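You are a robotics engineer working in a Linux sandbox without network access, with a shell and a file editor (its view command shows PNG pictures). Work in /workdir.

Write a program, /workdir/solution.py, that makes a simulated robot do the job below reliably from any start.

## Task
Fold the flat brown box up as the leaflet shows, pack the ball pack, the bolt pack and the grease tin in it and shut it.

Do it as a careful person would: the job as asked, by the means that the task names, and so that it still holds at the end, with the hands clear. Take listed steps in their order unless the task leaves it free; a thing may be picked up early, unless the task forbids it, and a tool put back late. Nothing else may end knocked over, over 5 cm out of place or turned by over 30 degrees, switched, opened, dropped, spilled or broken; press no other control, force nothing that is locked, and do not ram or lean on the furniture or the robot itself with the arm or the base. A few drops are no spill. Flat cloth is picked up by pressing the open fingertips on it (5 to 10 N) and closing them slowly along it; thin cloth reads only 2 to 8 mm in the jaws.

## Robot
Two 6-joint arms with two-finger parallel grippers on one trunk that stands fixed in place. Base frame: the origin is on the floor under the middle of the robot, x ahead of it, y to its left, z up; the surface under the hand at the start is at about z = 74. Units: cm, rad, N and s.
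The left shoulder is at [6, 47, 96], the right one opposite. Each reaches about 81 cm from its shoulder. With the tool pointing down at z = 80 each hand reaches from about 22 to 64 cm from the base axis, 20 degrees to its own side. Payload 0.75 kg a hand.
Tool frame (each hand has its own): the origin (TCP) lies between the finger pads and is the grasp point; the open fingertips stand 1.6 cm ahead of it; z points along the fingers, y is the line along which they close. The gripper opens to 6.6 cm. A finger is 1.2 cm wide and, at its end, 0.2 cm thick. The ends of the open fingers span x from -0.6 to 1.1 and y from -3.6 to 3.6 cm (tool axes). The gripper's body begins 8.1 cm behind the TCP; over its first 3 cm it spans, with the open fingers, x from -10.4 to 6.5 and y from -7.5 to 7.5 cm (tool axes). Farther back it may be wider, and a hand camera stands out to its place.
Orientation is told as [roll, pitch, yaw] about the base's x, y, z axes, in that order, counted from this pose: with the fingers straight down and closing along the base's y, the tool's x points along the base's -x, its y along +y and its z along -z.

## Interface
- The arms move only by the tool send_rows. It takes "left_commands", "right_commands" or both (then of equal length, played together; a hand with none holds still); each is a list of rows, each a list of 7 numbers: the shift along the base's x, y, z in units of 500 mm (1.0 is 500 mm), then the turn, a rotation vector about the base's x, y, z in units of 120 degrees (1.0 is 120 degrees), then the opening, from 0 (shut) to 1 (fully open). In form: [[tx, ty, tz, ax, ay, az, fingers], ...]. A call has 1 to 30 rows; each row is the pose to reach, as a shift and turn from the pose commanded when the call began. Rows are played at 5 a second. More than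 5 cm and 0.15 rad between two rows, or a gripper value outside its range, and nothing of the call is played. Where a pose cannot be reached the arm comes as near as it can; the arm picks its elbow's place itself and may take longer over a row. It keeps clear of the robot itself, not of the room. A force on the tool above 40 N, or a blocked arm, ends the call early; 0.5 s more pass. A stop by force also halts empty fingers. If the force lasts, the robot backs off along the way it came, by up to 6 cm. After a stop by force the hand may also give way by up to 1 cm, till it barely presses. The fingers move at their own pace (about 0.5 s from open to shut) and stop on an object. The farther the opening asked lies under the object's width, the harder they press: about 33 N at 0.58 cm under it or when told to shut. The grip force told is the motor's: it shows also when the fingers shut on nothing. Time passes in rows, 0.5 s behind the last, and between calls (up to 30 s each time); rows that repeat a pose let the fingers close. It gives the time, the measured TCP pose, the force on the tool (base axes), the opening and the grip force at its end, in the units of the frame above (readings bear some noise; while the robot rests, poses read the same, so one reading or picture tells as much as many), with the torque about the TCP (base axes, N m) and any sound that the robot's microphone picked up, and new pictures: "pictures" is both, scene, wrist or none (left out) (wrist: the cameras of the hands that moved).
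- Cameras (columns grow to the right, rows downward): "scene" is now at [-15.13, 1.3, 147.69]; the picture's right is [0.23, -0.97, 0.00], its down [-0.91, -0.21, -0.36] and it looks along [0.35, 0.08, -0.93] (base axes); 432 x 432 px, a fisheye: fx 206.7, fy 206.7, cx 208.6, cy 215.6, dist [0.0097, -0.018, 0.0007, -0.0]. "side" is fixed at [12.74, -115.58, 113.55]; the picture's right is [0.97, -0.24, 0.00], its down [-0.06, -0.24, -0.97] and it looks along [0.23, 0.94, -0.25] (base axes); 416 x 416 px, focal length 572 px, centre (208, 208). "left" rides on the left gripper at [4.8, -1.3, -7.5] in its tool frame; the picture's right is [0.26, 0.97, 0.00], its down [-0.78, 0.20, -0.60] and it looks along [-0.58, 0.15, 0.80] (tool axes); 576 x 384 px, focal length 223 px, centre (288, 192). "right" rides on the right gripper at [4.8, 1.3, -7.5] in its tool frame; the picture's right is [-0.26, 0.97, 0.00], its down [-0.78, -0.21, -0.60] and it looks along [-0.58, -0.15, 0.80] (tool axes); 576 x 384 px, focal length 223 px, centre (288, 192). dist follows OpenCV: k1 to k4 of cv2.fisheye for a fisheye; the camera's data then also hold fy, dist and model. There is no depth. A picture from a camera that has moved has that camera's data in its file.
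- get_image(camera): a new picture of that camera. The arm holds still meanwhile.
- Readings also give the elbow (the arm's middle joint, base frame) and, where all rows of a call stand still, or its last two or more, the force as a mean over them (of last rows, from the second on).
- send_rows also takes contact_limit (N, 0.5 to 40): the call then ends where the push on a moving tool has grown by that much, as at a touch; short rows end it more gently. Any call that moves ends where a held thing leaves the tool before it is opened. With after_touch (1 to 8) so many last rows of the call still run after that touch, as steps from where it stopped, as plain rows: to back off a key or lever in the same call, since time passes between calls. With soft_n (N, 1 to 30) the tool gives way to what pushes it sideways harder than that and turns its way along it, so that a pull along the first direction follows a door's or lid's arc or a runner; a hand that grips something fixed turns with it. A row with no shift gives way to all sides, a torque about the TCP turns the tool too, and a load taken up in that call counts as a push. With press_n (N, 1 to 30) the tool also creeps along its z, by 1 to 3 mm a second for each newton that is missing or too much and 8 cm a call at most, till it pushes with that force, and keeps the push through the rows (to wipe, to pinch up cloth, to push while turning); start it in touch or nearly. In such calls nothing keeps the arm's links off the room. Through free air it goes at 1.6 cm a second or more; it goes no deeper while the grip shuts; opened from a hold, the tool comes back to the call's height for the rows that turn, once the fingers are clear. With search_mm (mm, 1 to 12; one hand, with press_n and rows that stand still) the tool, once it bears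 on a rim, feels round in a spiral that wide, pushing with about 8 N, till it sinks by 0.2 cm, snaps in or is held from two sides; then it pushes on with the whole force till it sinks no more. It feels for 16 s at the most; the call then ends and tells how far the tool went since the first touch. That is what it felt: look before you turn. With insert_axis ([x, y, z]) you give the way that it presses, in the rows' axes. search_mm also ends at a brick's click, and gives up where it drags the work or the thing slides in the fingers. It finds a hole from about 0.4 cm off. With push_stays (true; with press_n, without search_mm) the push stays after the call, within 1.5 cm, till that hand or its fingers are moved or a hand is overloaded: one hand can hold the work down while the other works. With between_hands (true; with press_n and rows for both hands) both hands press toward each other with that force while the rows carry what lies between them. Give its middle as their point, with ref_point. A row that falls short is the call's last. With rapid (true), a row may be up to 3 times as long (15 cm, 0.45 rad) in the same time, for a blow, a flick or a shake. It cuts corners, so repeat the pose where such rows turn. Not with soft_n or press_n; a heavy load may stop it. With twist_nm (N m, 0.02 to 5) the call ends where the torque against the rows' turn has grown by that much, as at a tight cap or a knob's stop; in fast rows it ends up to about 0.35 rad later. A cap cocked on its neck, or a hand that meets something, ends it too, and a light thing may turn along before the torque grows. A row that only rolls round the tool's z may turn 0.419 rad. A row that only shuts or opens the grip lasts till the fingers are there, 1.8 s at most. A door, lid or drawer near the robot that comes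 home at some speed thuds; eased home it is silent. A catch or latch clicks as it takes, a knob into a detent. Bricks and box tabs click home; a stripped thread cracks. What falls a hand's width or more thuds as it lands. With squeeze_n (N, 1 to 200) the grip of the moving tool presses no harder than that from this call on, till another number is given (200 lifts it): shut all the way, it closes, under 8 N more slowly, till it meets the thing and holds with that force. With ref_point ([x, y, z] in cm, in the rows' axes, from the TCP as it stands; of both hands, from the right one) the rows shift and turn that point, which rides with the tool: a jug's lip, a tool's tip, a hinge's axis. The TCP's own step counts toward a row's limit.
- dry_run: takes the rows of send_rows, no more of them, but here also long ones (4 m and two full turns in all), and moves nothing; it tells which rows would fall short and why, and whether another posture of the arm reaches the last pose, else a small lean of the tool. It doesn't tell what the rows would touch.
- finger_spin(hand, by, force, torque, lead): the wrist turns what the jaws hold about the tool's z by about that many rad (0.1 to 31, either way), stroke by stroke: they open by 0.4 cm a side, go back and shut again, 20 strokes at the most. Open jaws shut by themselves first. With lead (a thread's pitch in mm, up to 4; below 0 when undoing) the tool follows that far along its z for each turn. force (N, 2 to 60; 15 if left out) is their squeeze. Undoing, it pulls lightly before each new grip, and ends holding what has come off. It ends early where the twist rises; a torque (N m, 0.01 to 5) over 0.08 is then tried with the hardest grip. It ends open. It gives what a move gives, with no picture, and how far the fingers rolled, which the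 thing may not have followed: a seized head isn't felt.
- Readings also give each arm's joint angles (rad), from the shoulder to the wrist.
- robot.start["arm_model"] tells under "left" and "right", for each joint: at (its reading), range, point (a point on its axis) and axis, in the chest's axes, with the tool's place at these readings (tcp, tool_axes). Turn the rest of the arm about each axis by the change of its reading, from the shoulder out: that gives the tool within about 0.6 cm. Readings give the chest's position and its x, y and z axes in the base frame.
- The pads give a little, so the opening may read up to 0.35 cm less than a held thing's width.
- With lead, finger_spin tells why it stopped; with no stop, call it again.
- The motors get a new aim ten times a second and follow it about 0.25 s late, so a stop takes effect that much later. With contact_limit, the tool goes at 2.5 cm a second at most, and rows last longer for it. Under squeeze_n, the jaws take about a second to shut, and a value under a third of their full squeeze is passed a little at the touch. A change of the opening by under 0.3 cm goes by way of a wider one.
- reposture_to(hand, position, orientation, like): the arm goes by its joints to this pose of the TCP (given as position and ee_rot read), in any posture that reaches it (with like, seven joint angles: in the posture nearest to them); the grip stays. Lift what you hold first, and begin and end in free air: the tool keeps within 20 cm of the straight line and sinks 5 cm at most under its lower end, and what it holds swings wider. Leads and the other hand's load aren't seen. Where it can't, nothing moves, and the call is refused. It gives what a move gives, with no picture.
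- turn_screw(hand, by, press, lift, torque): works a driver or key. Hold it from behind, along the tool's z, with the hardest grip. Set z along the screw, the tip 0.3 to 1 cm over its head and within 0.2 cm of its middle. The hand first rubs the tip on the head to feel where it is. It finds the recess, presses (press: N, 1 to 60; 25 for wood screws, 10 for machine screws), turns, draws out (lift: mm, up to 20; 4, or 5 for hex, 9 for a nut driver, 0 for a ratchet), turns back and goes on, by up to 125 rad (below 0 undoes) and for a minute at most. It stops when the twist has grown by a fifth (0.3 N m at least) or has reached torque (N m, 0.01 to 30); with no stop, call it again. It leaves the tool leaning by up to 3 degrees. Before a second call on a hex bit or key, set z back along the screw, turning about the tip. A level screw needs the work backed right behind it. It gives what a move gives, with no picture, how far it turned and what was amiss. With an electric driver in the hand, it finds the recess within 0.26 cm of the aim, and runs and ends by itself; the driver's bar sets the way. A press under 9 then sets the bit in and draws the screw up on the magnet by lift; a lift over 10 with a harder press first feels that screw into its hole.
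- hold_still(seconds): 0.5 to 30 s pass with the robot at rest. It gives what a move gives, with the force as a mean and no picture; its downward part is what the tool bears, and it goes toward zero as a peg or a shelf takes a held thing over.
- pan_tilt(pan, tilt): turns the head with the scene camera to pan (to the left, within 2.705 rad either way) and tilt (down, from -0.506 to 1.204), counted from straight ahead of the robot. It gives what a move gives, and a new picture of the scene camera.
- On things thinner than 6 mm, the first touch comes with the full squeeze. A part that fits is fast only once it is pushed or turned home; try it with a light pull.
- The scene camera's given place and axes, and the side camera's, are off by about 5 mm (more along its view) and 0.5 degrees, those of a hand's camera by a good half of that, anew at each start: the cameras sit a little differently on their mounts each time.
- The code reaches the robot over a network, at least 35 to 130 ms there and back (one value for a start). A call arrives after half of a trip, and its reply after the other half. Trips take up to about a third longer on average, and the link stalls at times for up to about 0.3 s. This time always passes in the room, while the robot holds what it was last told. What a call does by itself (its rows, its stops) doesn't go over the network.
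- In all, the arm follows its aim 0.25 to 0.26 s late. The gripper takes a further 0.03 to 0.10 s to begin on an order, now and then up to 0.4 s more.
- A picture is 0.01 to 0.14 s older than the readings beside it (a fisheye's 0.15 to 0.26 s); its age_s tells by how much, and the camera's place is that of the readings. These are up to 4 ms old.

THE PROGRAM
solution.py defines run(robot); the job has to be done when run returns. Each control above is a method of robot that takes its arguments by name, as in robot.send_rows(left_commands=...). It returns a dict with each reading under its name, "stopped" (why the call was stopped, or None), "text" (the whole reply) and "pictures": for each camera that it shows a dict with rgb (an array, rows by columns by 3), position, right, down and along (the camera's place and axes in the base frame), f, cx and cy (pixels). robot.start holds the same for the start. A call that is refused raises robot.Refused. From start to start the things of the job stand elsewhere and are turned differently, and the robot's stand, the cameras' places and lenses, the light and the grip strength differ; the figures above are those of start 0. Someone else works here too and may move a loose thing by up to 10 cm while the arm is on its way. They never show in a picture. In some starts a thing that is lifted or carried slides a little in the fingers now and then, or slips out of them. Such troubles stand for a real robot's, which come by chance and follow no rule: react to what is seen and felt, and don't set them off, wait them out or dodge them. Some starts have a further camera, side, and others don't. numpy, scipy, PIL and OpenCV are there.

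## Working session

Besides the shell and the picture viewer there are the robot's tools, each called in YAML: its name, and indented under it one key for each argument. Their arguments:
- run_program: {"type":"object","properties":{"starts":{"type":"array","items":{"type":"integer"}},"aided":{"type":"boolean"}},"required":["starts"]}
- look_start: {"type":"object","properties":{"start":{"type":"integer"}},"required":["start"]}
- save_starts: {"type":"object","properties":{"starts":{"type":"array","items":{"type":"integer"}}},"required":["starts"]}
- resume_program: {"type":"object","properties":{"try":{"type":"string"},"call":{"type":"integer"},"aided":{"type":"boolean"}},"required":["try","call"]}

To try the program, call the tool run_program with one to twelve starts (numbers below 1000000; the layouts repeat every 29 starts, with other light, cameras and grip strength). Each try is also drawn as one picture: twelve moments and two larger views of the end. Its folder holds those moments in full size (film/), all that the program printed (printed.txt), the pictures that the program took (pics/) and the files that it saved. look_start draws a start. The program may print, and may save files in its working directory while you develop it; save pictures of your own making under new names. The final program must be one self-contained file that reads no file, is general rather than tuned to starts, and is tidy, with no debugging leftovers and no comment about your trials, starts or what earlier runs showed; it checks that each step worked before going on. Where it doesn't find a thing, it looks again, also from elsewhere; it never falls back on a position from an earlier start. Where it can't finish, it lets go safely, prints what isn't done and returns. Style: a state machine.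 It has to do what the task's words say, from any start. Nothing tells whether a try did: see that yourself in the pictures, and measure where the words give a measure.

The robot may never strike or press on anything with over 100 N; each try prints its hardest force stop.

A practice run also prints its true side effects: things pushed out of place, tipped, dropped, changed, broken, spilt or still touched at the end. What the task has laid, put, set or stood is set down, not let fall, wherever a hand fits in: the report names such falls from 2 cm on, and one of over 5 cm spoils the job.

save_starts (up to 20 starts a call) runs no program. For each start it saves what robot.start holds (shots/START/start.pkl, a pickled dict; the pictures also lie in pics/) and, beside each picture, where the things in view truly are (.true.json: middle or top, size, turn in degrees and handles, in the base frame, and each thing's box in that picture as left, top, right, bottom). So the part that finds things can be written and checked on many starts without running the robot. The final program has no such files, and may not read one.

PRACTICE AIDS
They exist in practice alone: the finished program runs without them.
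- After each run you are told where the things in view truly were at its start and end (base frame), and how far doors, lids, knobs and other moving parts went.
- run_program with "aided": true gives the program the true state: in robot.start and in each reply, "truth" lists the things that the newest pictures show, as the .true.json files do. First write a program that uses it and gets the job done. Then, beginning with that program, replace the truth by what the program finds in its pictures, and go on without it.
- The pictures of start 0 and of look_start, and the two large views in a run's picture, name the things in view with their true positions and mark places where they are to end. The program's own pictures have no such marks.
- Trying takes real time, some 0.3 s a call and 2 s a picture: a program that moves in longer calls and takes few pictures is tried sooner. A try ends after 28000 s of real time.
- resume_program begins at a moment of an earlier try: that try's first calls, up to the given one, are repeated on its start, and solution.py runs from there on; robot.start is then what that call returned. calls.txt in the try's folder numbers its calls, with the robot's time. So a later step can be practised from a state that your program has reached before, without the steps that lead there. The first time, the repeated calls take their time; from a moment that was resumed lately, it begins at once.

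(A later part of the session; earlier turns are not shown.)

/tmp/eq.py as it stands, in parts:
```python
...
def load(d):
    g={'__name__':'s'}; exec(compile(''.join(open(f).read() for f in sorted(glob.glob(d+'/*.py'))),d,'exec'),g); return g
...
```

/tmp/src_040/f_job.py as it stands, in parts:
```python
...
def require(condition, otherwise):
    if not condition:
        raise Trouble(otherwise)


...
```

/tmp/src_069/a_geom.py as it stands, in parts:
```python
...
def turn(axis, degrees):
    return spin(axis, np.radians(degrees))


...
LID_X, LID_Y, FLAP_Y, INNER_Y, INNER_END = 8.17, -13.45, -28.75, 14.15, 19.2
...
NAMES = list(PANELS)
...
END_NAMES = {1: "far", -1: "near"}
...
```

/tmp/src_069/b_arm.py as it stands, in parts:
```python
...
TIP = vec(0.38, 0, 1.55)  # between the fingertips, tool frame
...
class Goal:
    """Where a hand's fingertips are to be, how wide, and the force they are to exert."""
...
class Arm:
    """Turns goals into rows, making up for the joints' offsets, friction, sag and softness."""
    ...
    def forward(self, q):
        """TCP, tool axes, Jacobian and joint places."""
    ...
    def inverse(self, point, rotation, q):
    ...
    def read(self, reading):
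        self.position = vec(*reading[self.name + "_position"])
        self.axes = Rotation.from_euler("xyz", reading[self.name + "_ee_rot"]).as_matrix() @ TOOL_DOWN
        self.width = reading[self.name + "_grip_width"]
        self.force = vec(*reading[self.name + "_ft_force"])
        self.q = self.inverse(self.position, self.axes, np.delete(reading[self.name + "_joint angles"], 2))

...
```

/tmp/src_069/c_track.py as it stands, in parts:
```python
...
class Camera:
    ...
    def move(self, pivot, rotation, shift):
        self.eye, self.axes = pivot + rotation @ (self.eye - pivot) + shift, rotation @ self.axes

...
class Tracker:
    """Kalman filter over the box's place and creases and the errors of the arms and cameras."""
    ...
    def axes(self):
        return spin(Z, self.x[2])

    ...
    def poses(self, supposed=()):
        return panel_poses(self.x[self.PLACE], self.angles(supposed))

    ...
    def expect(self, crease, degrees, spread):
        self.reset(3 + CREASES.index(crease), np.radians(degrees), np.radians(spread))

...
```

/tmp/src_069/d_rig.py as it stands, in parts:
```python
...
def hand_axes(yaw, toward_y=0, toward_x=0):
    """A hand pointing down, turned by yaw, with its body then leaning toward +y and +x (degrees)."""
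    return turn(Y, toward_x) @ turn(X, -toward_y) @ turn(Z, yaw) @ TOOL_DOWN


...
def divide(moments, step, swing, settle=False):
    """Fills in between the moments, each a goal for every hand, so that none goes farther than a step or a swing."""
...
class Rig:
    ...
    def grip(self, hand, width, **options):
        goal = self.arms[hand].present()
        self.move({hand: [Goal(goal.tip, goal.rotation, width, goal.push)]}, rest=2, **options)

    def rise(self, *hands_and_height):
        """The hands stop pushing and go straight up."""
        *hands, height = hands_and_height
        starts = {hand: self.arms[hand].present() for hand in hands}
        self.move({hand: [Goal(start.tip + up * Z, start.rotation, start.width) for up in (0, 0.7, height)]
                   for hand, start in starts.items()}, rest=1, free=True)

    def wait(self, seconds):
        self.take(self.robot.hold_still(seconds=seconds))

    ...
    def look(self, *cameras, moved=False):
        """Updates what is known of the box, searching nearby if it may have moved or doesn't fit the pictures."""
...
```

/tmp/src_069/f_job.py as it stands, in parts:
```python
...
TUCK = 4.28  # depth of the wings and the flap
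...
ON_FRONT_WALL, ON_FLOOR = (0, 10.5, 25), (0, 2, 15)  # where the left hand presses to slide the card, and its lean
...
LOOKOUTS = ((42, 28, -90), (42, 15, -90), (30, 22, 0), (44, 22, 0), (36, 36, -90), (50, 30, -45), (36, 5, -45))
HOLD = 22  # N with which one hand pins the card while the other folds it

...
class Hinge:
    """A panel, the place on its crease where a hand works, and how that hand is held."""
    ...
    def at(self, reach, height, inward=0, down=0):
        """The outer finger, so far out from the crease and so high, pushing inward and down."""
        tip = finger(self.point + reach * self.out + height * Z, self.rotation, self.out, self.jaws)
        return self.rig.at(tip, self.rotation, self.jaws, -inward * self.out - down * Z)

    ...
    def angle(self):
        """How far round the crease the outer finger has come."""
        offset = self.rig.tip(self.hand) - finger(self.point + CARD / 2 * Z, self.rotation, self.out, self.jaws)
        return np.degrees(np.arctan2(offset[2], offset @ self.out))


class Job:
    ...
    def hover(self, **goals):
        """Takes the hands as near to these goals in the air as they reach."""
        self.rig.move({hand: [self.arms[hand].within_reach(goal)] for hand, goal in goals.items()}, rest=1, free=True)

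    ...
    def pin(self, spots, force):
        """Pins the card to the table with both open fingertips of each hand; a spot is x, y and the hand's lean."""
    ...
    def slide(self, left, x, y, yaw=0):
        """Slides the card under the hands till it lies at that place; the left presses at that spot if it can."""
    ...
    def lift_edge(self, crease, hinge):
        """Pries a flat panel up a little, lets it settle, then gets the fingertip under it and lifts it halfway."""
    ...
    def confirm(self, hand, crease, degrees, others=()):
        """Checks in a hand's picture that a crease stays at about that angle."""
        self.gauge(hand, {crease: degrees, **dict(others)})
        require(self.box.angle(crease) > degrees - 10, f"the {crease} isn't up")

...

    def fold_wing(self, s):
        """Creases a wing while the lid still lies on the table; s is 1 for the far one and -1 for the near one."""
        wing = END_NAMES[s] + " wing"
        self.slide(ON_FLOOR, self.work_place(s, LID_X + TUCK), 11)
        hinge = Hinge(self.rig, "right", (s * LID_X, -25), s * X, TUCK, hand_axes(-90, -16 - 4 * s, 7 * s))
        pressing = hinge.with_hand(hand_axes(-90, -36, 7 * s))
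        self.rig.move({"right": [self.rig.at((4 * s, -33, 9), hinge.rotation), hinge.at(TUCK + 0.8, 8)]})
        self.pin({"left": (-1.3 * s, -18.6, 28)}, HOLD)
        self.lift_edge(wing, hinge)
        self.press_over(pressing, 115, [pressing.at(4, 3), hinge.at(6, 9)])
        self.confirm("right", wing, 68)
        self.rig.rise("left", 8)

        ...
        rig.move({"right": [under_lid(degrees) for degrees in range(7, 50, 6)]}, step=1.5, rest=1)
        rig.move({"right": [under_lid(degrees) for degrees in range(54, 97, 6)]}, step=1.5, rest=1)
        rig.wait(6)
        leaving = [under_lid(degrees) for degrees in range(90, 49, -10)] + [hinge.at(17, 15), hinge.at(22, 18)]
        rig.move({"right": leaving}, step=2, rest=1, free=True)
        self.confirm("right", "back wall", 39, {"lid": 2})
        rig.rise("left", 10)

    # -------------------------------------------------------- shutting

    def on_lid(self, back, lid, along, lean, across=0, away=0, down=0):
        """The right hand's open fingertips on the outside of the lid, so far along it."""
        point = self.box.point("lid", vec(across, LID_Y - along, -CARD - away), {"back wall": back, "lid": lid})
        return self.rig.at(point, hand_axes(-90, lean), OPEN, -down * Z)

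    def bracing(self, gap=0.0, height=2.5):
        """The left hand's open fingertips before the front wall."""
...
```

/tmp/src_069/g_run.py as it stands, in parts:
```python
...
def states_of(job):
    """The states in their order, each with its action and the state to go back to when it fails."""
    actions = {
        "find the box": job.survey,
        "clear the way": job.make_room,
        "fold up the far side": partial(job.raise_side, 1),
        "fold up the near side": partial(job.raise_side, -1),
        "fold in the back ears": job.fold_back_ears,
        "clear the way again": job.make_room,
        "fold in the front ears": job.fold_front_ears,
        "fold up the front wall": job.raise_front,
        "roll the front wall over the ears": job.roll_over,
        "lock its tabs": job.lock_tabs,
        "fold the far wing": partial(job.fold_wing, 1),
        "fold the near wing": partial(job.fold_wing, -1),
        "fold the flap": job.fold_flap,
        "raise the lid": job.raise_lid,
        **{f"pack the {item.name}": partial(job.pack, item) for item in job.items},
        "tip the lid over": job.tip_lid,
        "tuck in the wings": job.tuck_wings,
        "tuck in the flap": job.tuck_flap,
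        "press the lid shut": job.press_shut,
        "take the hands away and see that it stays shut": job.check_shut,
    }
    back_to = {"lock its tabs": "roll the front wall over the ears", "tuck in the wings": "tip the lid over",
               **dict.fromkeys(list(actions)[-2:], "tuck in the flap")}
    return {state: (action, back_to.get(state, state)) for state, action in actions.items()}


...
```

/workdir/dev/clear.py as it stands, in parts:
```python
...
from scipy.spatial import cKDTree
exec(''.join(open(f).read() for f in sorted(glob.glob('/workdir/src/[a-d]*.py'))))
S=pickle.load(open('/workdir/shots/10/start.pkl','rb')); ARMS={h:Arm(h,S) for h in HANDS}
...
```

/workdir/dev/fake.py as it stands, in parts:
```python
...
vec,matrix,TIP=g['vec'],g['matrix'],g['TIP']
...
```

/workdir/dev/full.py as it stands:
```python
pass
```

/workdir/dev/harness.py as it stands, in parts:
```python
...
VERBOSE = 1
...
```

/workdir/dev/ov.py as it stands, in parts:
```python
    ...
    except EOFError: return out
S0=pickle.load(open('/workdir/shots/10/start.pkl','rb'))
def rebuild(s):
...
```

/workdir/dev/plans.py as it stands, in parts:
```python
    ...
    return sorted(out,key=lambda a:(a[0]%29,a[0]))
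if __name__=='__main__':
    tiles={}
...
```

```bash
cd /workdir; python3 - <<'E'
p='src/f_job.py'
s=open(p).read()
a=s.index('    def fold_wing(self, s):'); b=s.index('    # -------------------------------------------------------- shutting')
new='''    def pinching(self, panel, stand, width=0, back=0, pull=0):
        """The right hand's jaws astride the flap or a wing as it would stand, or drawn so far back from it."""
        (point, axes), (rotations, shifts), k = PINCHES[panel], self.box.poses(stand), NAMES.index(panel)
        tip = rotations[k] @ (point - back * axes[:, 2]) + shifts[k]
        return Goal(tip, rotations[k] @ axes, width, -pull * rotations[NAMES.index("lid")] @ Y)

    def pinch(self, panel, stand, *backs):
        """Comes up to the flap or a wing from so far back, and shuts the right hand's jaws on it."""
        if backs:
            self.rig.move({"right": [self.pinching(panel, stand, 4.5, back) for back in backs]}, rest=1, free=True)
        self.rig.move({"right": [self.pinching(panel, stand, 4)]}, step=1.2, rest=1)
        self.rig.grip("right", 0)
        require(self.arms["right"].width > 0.1, f"the {panel} wasn't caught")

    def unpinch(self, panel, stand):
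        """Lets go of the flap or a wing, and takes the right hand to where it sees the lid."""
        self.rig.grip("right", 3)
        leaving = [self.pinching(panel, stand, 3, 6), self.rig.at((0, -22, 26), hand_axes(-90, -25))]
        self.rig.move({"right": leaving}, rest=1, free=True)

    def raise_lid(self):
        """Pries up the flap's edge to pinch it, and draws lid and back wall up against the ears, keeping them taut."""
        rig, box = self.rig, self.box
        hinge, flat = Hinge(rig, "right", (0, FLAP_Y), -Y, TUCK, hand_axes(0, -17)), box.angle("back wall") < 8
        if flat:
            self.slide(ON_FLOOR, min(37.5, self.table.leaflet - 14.2), 1)
            rig.move({"right": [hinge.at(TUCK + 5, 9)]})
        self.pin({"left": ON_FLOOR}, HOLD)
        if flat:
            self.lift_edge("flap", hinge)
        start, bent = box.angle("back wall"), box.angle("lid")
        self.pinch("flap", {"flap": max(48 - start - bent, box.angle("flap"))}, *(() if flat else (9, 4)))

        def lifting(back, pull):
            stand = {"back wall": back, "lid": bent * (1 - pull / 7), "flap": max(48 - back, -12)}
            return self.pinching("flap", stand, pull=pull)

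        rising = [lifting(back, min(2 * k, 7)) for k, back in enumerate(np.linspace(start, 92, 24))]
        rig.move({"right": rising}, step=1.2, rest=1)
        rig.wait(6)
        require(self.arms["right"].width > 0.1, "the flap slipped")
        bent = 0
        rig.move({"right": [lifting(back, (back - 42) / 8) for back in range(82, 41, -8)]}, step=2)
        self.unpinch("flap", {"back wall": 42, "lid": 0, "flap": 6})
        box.expect("flap", 5, 8)
        self.confirm("right", "back wall", 39, {"lid": 2})

    def fold_wing(self, s):
        """Pinches a wing of the raised lid and turns it well past square; s is 1 for the far, -1 for the near one."""
        rig, box, wing = self.rig, self.box, END_NAMES[s] + " wing"
        if not self.arms["left"].goal.push.any():
            self.pin({"left": ON_FLOOR}, HOLD)
        self.pinch(wing, {}, 8, 4)
        rig.move({"right": [self.pinching(wing, {wing: fold}) for fold in np.linspace(box.angle(wing), 118, 12)]},
                 rest=1)
        box.expect(wing, 35, 20)
        rig.wait(7)
        require(self.arms["right"].width > 0.1, f"the {wing} slipped")
        rig.move({"right": [self.pinching(wing, {wing: fold}) for fold in range(110, 69, -10)]})
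        self.unpinch(wing, {wing: 70})
        self.confirm("right", wing, 68)

    def fold_flap(self):
        """Pinches the flap and turns it far over. The box is free meanwhile, and follows to where the wrist bends least."""
        rig, box = self.rig, self.box
        rig.rise("left", 10)
        self.hover(left=rig.at((0, 22, 16), hand_axes(-90, 15)))
        self.pinch("flap", {}, 8, 4)
        place, back, flap = box.x[Tracker.PLACE].copy(), box.angle("back wall"), box.angle("flap")

        def folding(first, last, count):
            for *box.x[Tracker.PLACE], lowered, fold in np.linspace(first, last, count):
                yield self.pinching("flap", {"back wall": lowered, "flap": fold})

        over, rest = (place[0], -5, 0, 27 - box.angle("lid"), 140), (37.5, 5, 0, back, 83)
        rig.move({"right": list(folding((*place, back, flap), over, 14))}, rest=1)
        box.expect("flap", 45, 20)
        rig.wait(8)
        require(self.arms["right"].width > 0.1, "the flap slipped")
        rig.move({"right": list(folding(over, rest, 8))}, step=2, rest=1)
        self.unpinch("flap", {"flap": 83})
        box.expect("flap", 83, 7)
        rig.look("right", "scene", moved=True)
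        self.confirm("right", "flap", 83)

'''
s=s[:a]+new+s[b:]
s=s.replace('''HOLD = 22  #''','''PINCHES = {  # on the flat blank: where the fingertips go, and how the hand lies
    "flap": (vec(0, FLAP_Y - 2.3, 0), hand_axes(0, -90)),
    "far wing": (vec(10.6, -24.6, 0), turn(Z, 30) @ hand_axes(-180, -90)),
    "near wing": (vec(-10.6, -24.6, 0), turn(Z, -30) @ hand_axes(0, -90)),
}
HOLD = 22  #''')
open(p,'w').write(s)
p='src/g_run.py'
s=open(p).read()
old=s[s.index('        "fold the far wing"'):s.index('        **{f"pack the')]
s=s.replace(old,'''        "raise the lid": job.raise_lid,
        "fold the near wing": partial(job.fold_wing, -1),
        "fold the far wing": partial(job.fold_wing, 1),
        "fold the flap": job.fold_flap,
''')
open(p,'w').write(s)
E
python3 dev/mk.py dev/full.py; (python3 dev/fake.py 2 | tr ';' '\n' | sed -n '/lock its/,/pack the bolt/p' > /tmp/f2.txt &  python3 dev/fake.py 24 | tr ';' '\n' | sed -n '/lock its/,/pack the bolt/p' > /tmp/f24.txt; wait); cat /tmp/f2.txt /tmp/f24.txt
```

```text
== lock its tabs 182 t=360
 == raise the lid 195 t=380
 == fold the near wing 218 t=436
  right q5=3.0 right joints=[  28.    1.  102.  384.   67. -250.] right box flap=0.6
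== fold the far wing 227 t=463
  right joints=[  28.    1.  102.  384.   67. -250.] right box flap=0.6
== fold the flap 236 t=489
  right joints=[  33.    4.   97.  383.   66. -244.] right box lid=0.1 right box flap=0.1
== pack the ball pack 249 t=525
 == pack the bolt pack 263 t=546
== lock its tabs 182 t=361
 == raise the lid 195 t=381
 == fold the near wing 218 t=437
  right q5=0.0 right plate=0.8 right joints=[ 29.  -2. 105. 204. -66. -69.] right box flap=0.6
== fold the far wing 227 t=464
  right joints=[ 29.  -2. 105. 204. -66. -69.] right box flap=0.6
== fold the flap 236 t=490
  right joints=[ 33.   4.  97. 203. -66. -64.] right box lid=0.1 right box flap=0.0
== pack the ball pack 249 t=526
 == pack the bolt pack 263 t=547
```

```bash
cd /workdir; cat > dev/air.py <<'E'
# kinematics of folding wings and flap on the raised lid
import pickle,glob,sys
exec(''.join(open(f).read() for f in sorted(glob.glob('/workdir/src/[a-d]*.py'))))
S=pickle.load(open('/workdir/shots/10/start.pkl','rb')); A=Arm('right',S); B=Tracker({})
def pinching(panel,point,axes,stand,back=0):
    R,T=B.poses(stand); k=NAMES.index(panel); return Goal(R[k]@(point-back*axes[:,2])+T[k],R[k]@axes,0)
def run(goals,tag):
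    q=vec(0.9,0.45,1.2,0,1.5,0.9); g0=Goal(*A.forward(q)[:2],0); Q=[]; D=[]
    for (g,) in divide([[g0]]+[[g] for g in goals],1,0.05):
        q=A.inverse(g.tip-g.rotation@TIP,g.rotation,q); Q.append(np.degrees(q)); D.append(np.linalg.norm(A.forward(q)[3][4]-A.shoulder))
    Q=np.array(Q)[20:]; print(tag,' '.join(f'q{k+1}[{Q[:,k].min():.0f},{Q[:,k].max():.0f}]' for k in range(6)),f'wrist[{min(D[20:]):.0f},{max(D[20:]):.0f}]')
if __name__=='__main__':
  for x,y in ((35.8,1),(37.5,1),(35.8,6),(37.5,6),(35.8,11),(39,11)):
    B.x[:2]=x,y
    for s,beta,yaw in ((-1,5,0),(-1,14,0),(1,14,-180),(1,30,-180),(1,14,0)):
        w=END_NAMES[s]+' wing'; P=vec(s*11.3,-25,0); ax=turn(Z,s*beta)@hand_axes(yaw,-90); st={'back wall':41,'lid':2}
        over=Goal(B.origin+(0,-22,26),hand_axes(-90,-25),0)
        run([over]+[pinching(w,P,ax,st,b) for b in (6,0)]+[pinching(w,P,ax,{**st,w:f}) for f in (30,60,90,118,70)]+[pinching(w,P,ax,{**st,w:70},6),over],f'{x} {y} {w} b{beta} y{yaw}')
E
python3 dev/air.py
```

```text
35.8 1 near wing b5 y0 q1[24,37] q2[-17,8] q3[91,153] q4[16,98] q5[31,75] q6[-52,111] wrist[20,46]
35.8 1 near wing b14 y0 q1[29,45] q2[-23,8] q3[91,160] q4[16,125] q5[17,75] q6[-72,113] wrist[16,46]
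35.8 1 far wing b14 y-180 q1[9,37] q2[-2,36] q3[84,111] q4[16,52] q5[39,79] q6[58,166] wrist[39,49]
35.8 1 far wing b30 y-180 q1[10,37] q2[-2,50] q3[58,109] q4[14,48] q5[35,101] q6[90,174] wrist[40,56]
35.8 1 far wing b14 y0 q1[9,37] q2[-2,38] q3[82,111] q4[16,52] q5[39,79] q6[-121,111] wrist[39,49]
37.5 1 near wing b5 y0 q1[22,36] q2[-14,10] q3[89,150] q4[17,94] q5[32,76] q6[-50,110] wrist[21,47]
37.5 1 near wing b14 y0 q1[28,42] q2[-19,10] q3[89,157] q4[17,120] q5[19,76] q6[-69,113] wrist[18,47]
37.5 1 far wing b14 y-180 q1[9,36] q2[1,39] q3[79,107] q4[17,51] q5[41,80] q6[59,167] wrist[41,50]
37.5 1 far wing b30 y-180 q1[10,36] q2[1,54] q3[49,105] q4[15,48] q5[36,104] q6[89,177] wrist[41,57]
37.5 1 far wing b14 y0 q1[9,36] q2[1,40] q3[77,107] q4[17,51] q5[41,81] q6[-120,110] wrist[41,51]
35.8 6 near wing b5 y0 q1[36,46] q2[-12,12] q3[86,148] q4[16,105] q5[26,76] q6[-50,119] wrist[22,48]
35.8 6 near wing b14 y0 q1[36,53] q2[-16,12] q3[86,154] q4[16,138] q5[12,76] q6[-76,120] wrist[19,48]
35.8 6 far wing b14 y-180 q1[15,40] q2[3,39] q3[81,105] q4[16,54] q5[37,76] q6[66,170] wrist[42,50]
35.8 6 far wing b30 y-180 q1[15,40] q2[3,53] q3[52,101] q4[10,50] q5[37,99] q6[94,179] wrist[43,57]
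35.8 6 far wing b14 y0 q1[15,40] q2[3,40] q3[79,104] q4[16,53] q5[37,76] q6[-112,119] wrist[42,50]
37.5 6 near wing b5 y0 q1[34,43] q2[-9,14] q3[84,146] q4[16,101] q5[27,77] q6[-48,117] wrist[23,49]
37.5 6 near wing b14 y0 q1[34,50] q2[-13,14] q3[84,152] q4[16,131] q5[14,77] q6[-72,120] wrist[20,49]
37.5 6 far wing b14 y-180 q1[15,39] q2[5,42] q3[76,101] q4[16,53] q5[39,78] q6[67,172] wrist[43,51]
37.5 6 far wing b30 y-180 q1[15,39] q2[5,58] q3[42,98] q4[10,50] q5[38,103] q6[93,183] wrist[44,58]
37.5 6 far wing b14 y0 q1[15,39] q2[5,43] q3[73,101] q4[16,52] q5[39,78] q6[-112,117] wrist[43,52]
35.8 11 near wing b5 y0 q1[42,53] q2[-5,16] q3[80,142] q4[16,108] q5[21,77] q6[-47,125] wrist[25,50]
35.8 11 near wing b14 y0 q1[42,59] q2[-8,16] q3[80,147] q4[16,147] q5[8,77] q6[-79,128] wrist[23,50]
35.8 11 far wing b14 y-180 q1[21,44] q2[9,42] q3[74,97] q4[16,54] q5[37,77] q6[76,175] wrist[44,52]
35.8 11 far wing b30 y-180 q1[20,45] q2[9,57] q3[43,92] q4[6,52] q5[40,98] q6[98,186] wrist[46,58]
35.8 11 far wing b14 y0 q1[20,44] q2[9,44] q3[71,97] q4[16,54] q5[37,77] q6[-103,125] wrist[45,52]
39 11 near wing b5 y0 q1[39,48] q2[-2,19] q3[75,137] q4[16,99] q5[24,78] q6[-41,123] wrist[27,51]
39 11 near wing b14 y0 q1[39,54] q2[-5,19] q3[75,143] q4[16,132] q5[11,78] q6[-69,127] wrist[25,51]
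39 11 far wing b14 y-180 q1[19,42] q2[13,48] q3[63,90] q4[16,52] q5[40,78] q6[76,179] wrist[47,54]
39 11 far wing b30 y-180 q1[19,42] q2[13,78] q3[17,85] q4[7,55] q5[43,112] q6[96,203] wrist[48,61]
39 11 far wing b14 y0 q1[19,42] q2[13,50] q3[60,89] q4[16,52] q5[40,78] q6[-103,123] wrist[47,55]
```

```bash
cd /workdir; python3 - <<'E'
p='src/f_job.py'
s=open(p).read()
s=s.replace('''    "far wing": (vec(10.6, -24.6, 0), turn(Z, 30) @ hand_axes(-180, -90)),
    "near wing": (vec(-10.6, -24.6, 0), turn(Z, -30) @ hand_axes(0, -90)),''','''    "far wing": (vec(11.3, -25, 0), turn(Z, 8) @ hand_axes(-180, -90)),
    "near wing": (vec(-11.3, -25, 0), turn(Z, -8) @ hand_axes(0, -90)),''')
s=s.replace('''        self.pinch(wing, {}, 8, 4)
        rig.move({"right": [self.pinching(wing, {wing: fold}) for fold in np.linspace(box.angle(wing), 118, 12)]},
                 rest=1)''','''        start = max(box.angle(wing), 15)
        self.pinch(wing, {wing: start}, 7, 3.5)
        rig.move({"right": [self.pinching(wing, {wing: fold}) for fold in np.linspace(start, 118, 12)]}, rest=1)''')
s=s.replace('"flap": max(48 - back, -12)}','"flap": max(48 - back, -20)}')
open(p,'w').write(s)
E
cat > dev/e33.py <<'E'
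BEGIN='raise the lid'; UNTIL='pack the ball pack'; VERBOSE=2
FILM=('raise the lid','fold the near wing','fold the far wing','fold the flap')
E
python3 dev/mk.py dev/full.py; python3 dev/fake.py 24 | tr ';' '\n' | sed -n '/lock its/,/pack the bolt/p'; python3 dev/mk.py dev/e33.py 067_start58 213
```

```text
== lock its tabs 182 t=361
 == raise the lid 195 t=381
 == fold the near wing 218 t=437
  right box flap=0.6
== fold the far wing 227 t=463
  right box flap=0.6
== fold the flap 236 t=489
  right box lid=0.1 right box flap=0.0
== pack the ball pack 249 t=525
 == pack the bolt pack 263 t=545
resume runs/067_start58 213
```

resume_program:
  try: "runs/067_start58"
  call: 213
  aided: true

```text
start 58: the program ran to its end; ended at 585 s after 110 calls; force stops 3, the hardest at 40 N; side effects: none; picture: runs/070_start58/film.png
truly, at the start (base frame, cm): flat brown box middle [39.0, -2.7, 74.1], turned 152.0 degrees; ball pack middle [36.6, 17.8, 75.0], turned -179.0 degrees; flat brown box inside top [38.9, -2.8, 74.3], turned 152.0 degrees; bolt pack middle [42.8, 33.6, 75.0], turned -44.0 degrees; grease tin middle [50.2, 20.5, 75.0], turned -164.0 degrees; flat brown box right back ear middle [24.0, -6.9, 74.1], turned to 0.0 degrees (shut 90.0, open 0.0); flat brown box right side middle [29.0, 2.7, 74.1], turned to -0.0 degrees (shut 90.0, open 0.0); flat brown box back wall middle [33.9, -12.2, 74.1], turned to -0.0 degrees (shut 90.0, open 0.0); flat brown box right front ear middle [34.1, 12.1, 74.1], turned to -0.0 degrees (shut 90.0, open 0.0); flat brown box right lid wing middle [19.9, -16.8, 74.1], turned to 0.0 degrees (shut 90.0, open 0.0); flat brown box lid middle [29.1, -21.3, 74.1], turned to -0.0 degrees (shut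 90.0, open 0.0); flat brown box inner wall middle [46.9, 12.1, 74.1], turned to -0.0 degrees (shut 90.0, open 0.0); flat brown box front wall middle [44.1, 6.9, 74.1], turned to -0.0 degrees (shut 90.0, open 0.0); flat brown box wall top middle [45.5, 9.5, 74.1], turned to -0.0 degrees (shut 90.0, open 0.0); flat brown box left back ear middle [44.0, -17.5, 74.1], turned to 0.0 degrees (shut 90.0, open 0.0); flat brown box left side middle [49.0, -8.0, 74.1], turned to -0.0 degrees (shut 90.0, open 0.0)
truly, at the end (base frame, cm): flat brown box middle [39.0, 2.7, 74.1], turned -177.0 degrees; ball pack middle [36.6, 27.5, 75.0], turned 89.0 degrees; flat brown box inside top [39.0, 2.5, 74.3], turned -177.0 degrees; bolt pack middle [42.8, 33.6, 75.0], turned -44.0 degrees; grease tin middle [50.1, 27.5, 75.0], turned -164.0 degrees; flat brown box wall top middle [38.6, 10.5, 79.5], turned to 88.6 degrees (shut 90.0, open 0.0); flat brown box inner wall middle [38.6, 10.2, 76.9], turned to 90.7 degrees (shut 90.0, open 0.0); flat brown box front wall middle [38.6, 10.9, 76.8], turned to 89.5 degrees (shut 90.0, open 0.0); flat brown box right front ear middle [32.9, 10.3, 76.8], turned to 89.6 degrees (shut 90.0, open 0.0); flat brown box left front ear middle [44.3, 10.8, 76.8], turned to 89.6 degrees (shut 90.0, open 0.0); flat brown box right side middle [30.3, 2.3, 76.8], turned to 90.0 degrees (shut 90.0, open 0.0); flat brown box lid flap middle [40.4, -28.2, 74.2], turned to -0.4 degrees (shut 90.0, open 0.0); flat brown box left side middle [47.6, 3.1, 76.8], turned to 90.4 degrees (shut 90.0, open 0.0); flat brown box right back ear middle [33.6, -5.7, 76.8], turned to 84.1 degrees (shut 90.0, open 0.0); flat brown box left back ear middle [45.1, -5.1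, 76.8], turned to 84.7 degrees (shut 90.0, open 0.0); flat brown box back wall middle [39.5, -8.1, 74.2], turned to 0.1 degrees (shut 90.0, open 0.0)
truly, parts that move: flat brown box right back ear turns from 90 (shut) to 0 (open) degrees: 0 at the start, -57.3 to 145.3 on the way, 84.1 at the end; flat brown box right side turns from 90 (shut) to 0 (open) degrees: -0 at the start, -0 to 154.4 on the way, 90 at the end; flat brown box back wall turns from 90 (shut) to 0 (open) degrees: -0 at the start, -0.8 to 0.2 on the way, 0.1 at the end; flat brown box right front ear turns from 90 (shut) to 0 (open) degrees: -0 at the start, -57.4 to 144.7 on the way, 89.6 at the end; flat brown box right lid wing turns from 90 (shut) to 0 (open) degrees: 0 at the start, 0 to 0.4 on the way, 0.3 at the end; flat brown box lid turns from 90 (shut) to 0 (open) degrees: -0 at the start, -0.2 to 6.5 on the way, -0 at the end; flat brown box inner wall turns from 90 (shut) to 0 (open) degrees: -0 at the start, -0 to 109.6 on the way, 90.7 at the end; flat brown box front wall turns from 90 (shut) to 0 (open) degrees: -0 at the start, -1.2 to 90.5 on the way, 89.5 at the end
Trouble in 'raise the lid': stopped in row 2 (left hand): the force on the tool passed its limit at 40 N (the readings are from after the stop); the commanded pose is now the measured one
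Trouble in 'raise the lid': the flap wasn't caught
Trouble in 'raise the lid': stopped in row 2 (left hand): the force on the tool passed its limit at 40 N (the readings are from after the stop); the commanded pose is now the measured one
Trouble in 'raise the lid': stopped in row 1 (left hand): the force on the tool passed its limit at 40 N (the readings are from after the stop); the commanded pose is now the measured one
Not done: raise the lid, fold the near wing, fold the far wing, fold the flap, pack the ball pack, pack the bolt pack, pack the grease tin, tip the lid over, tuck in the wings, tuck in the flap, press the lid shut, take the hands away and see that it stays shut
```

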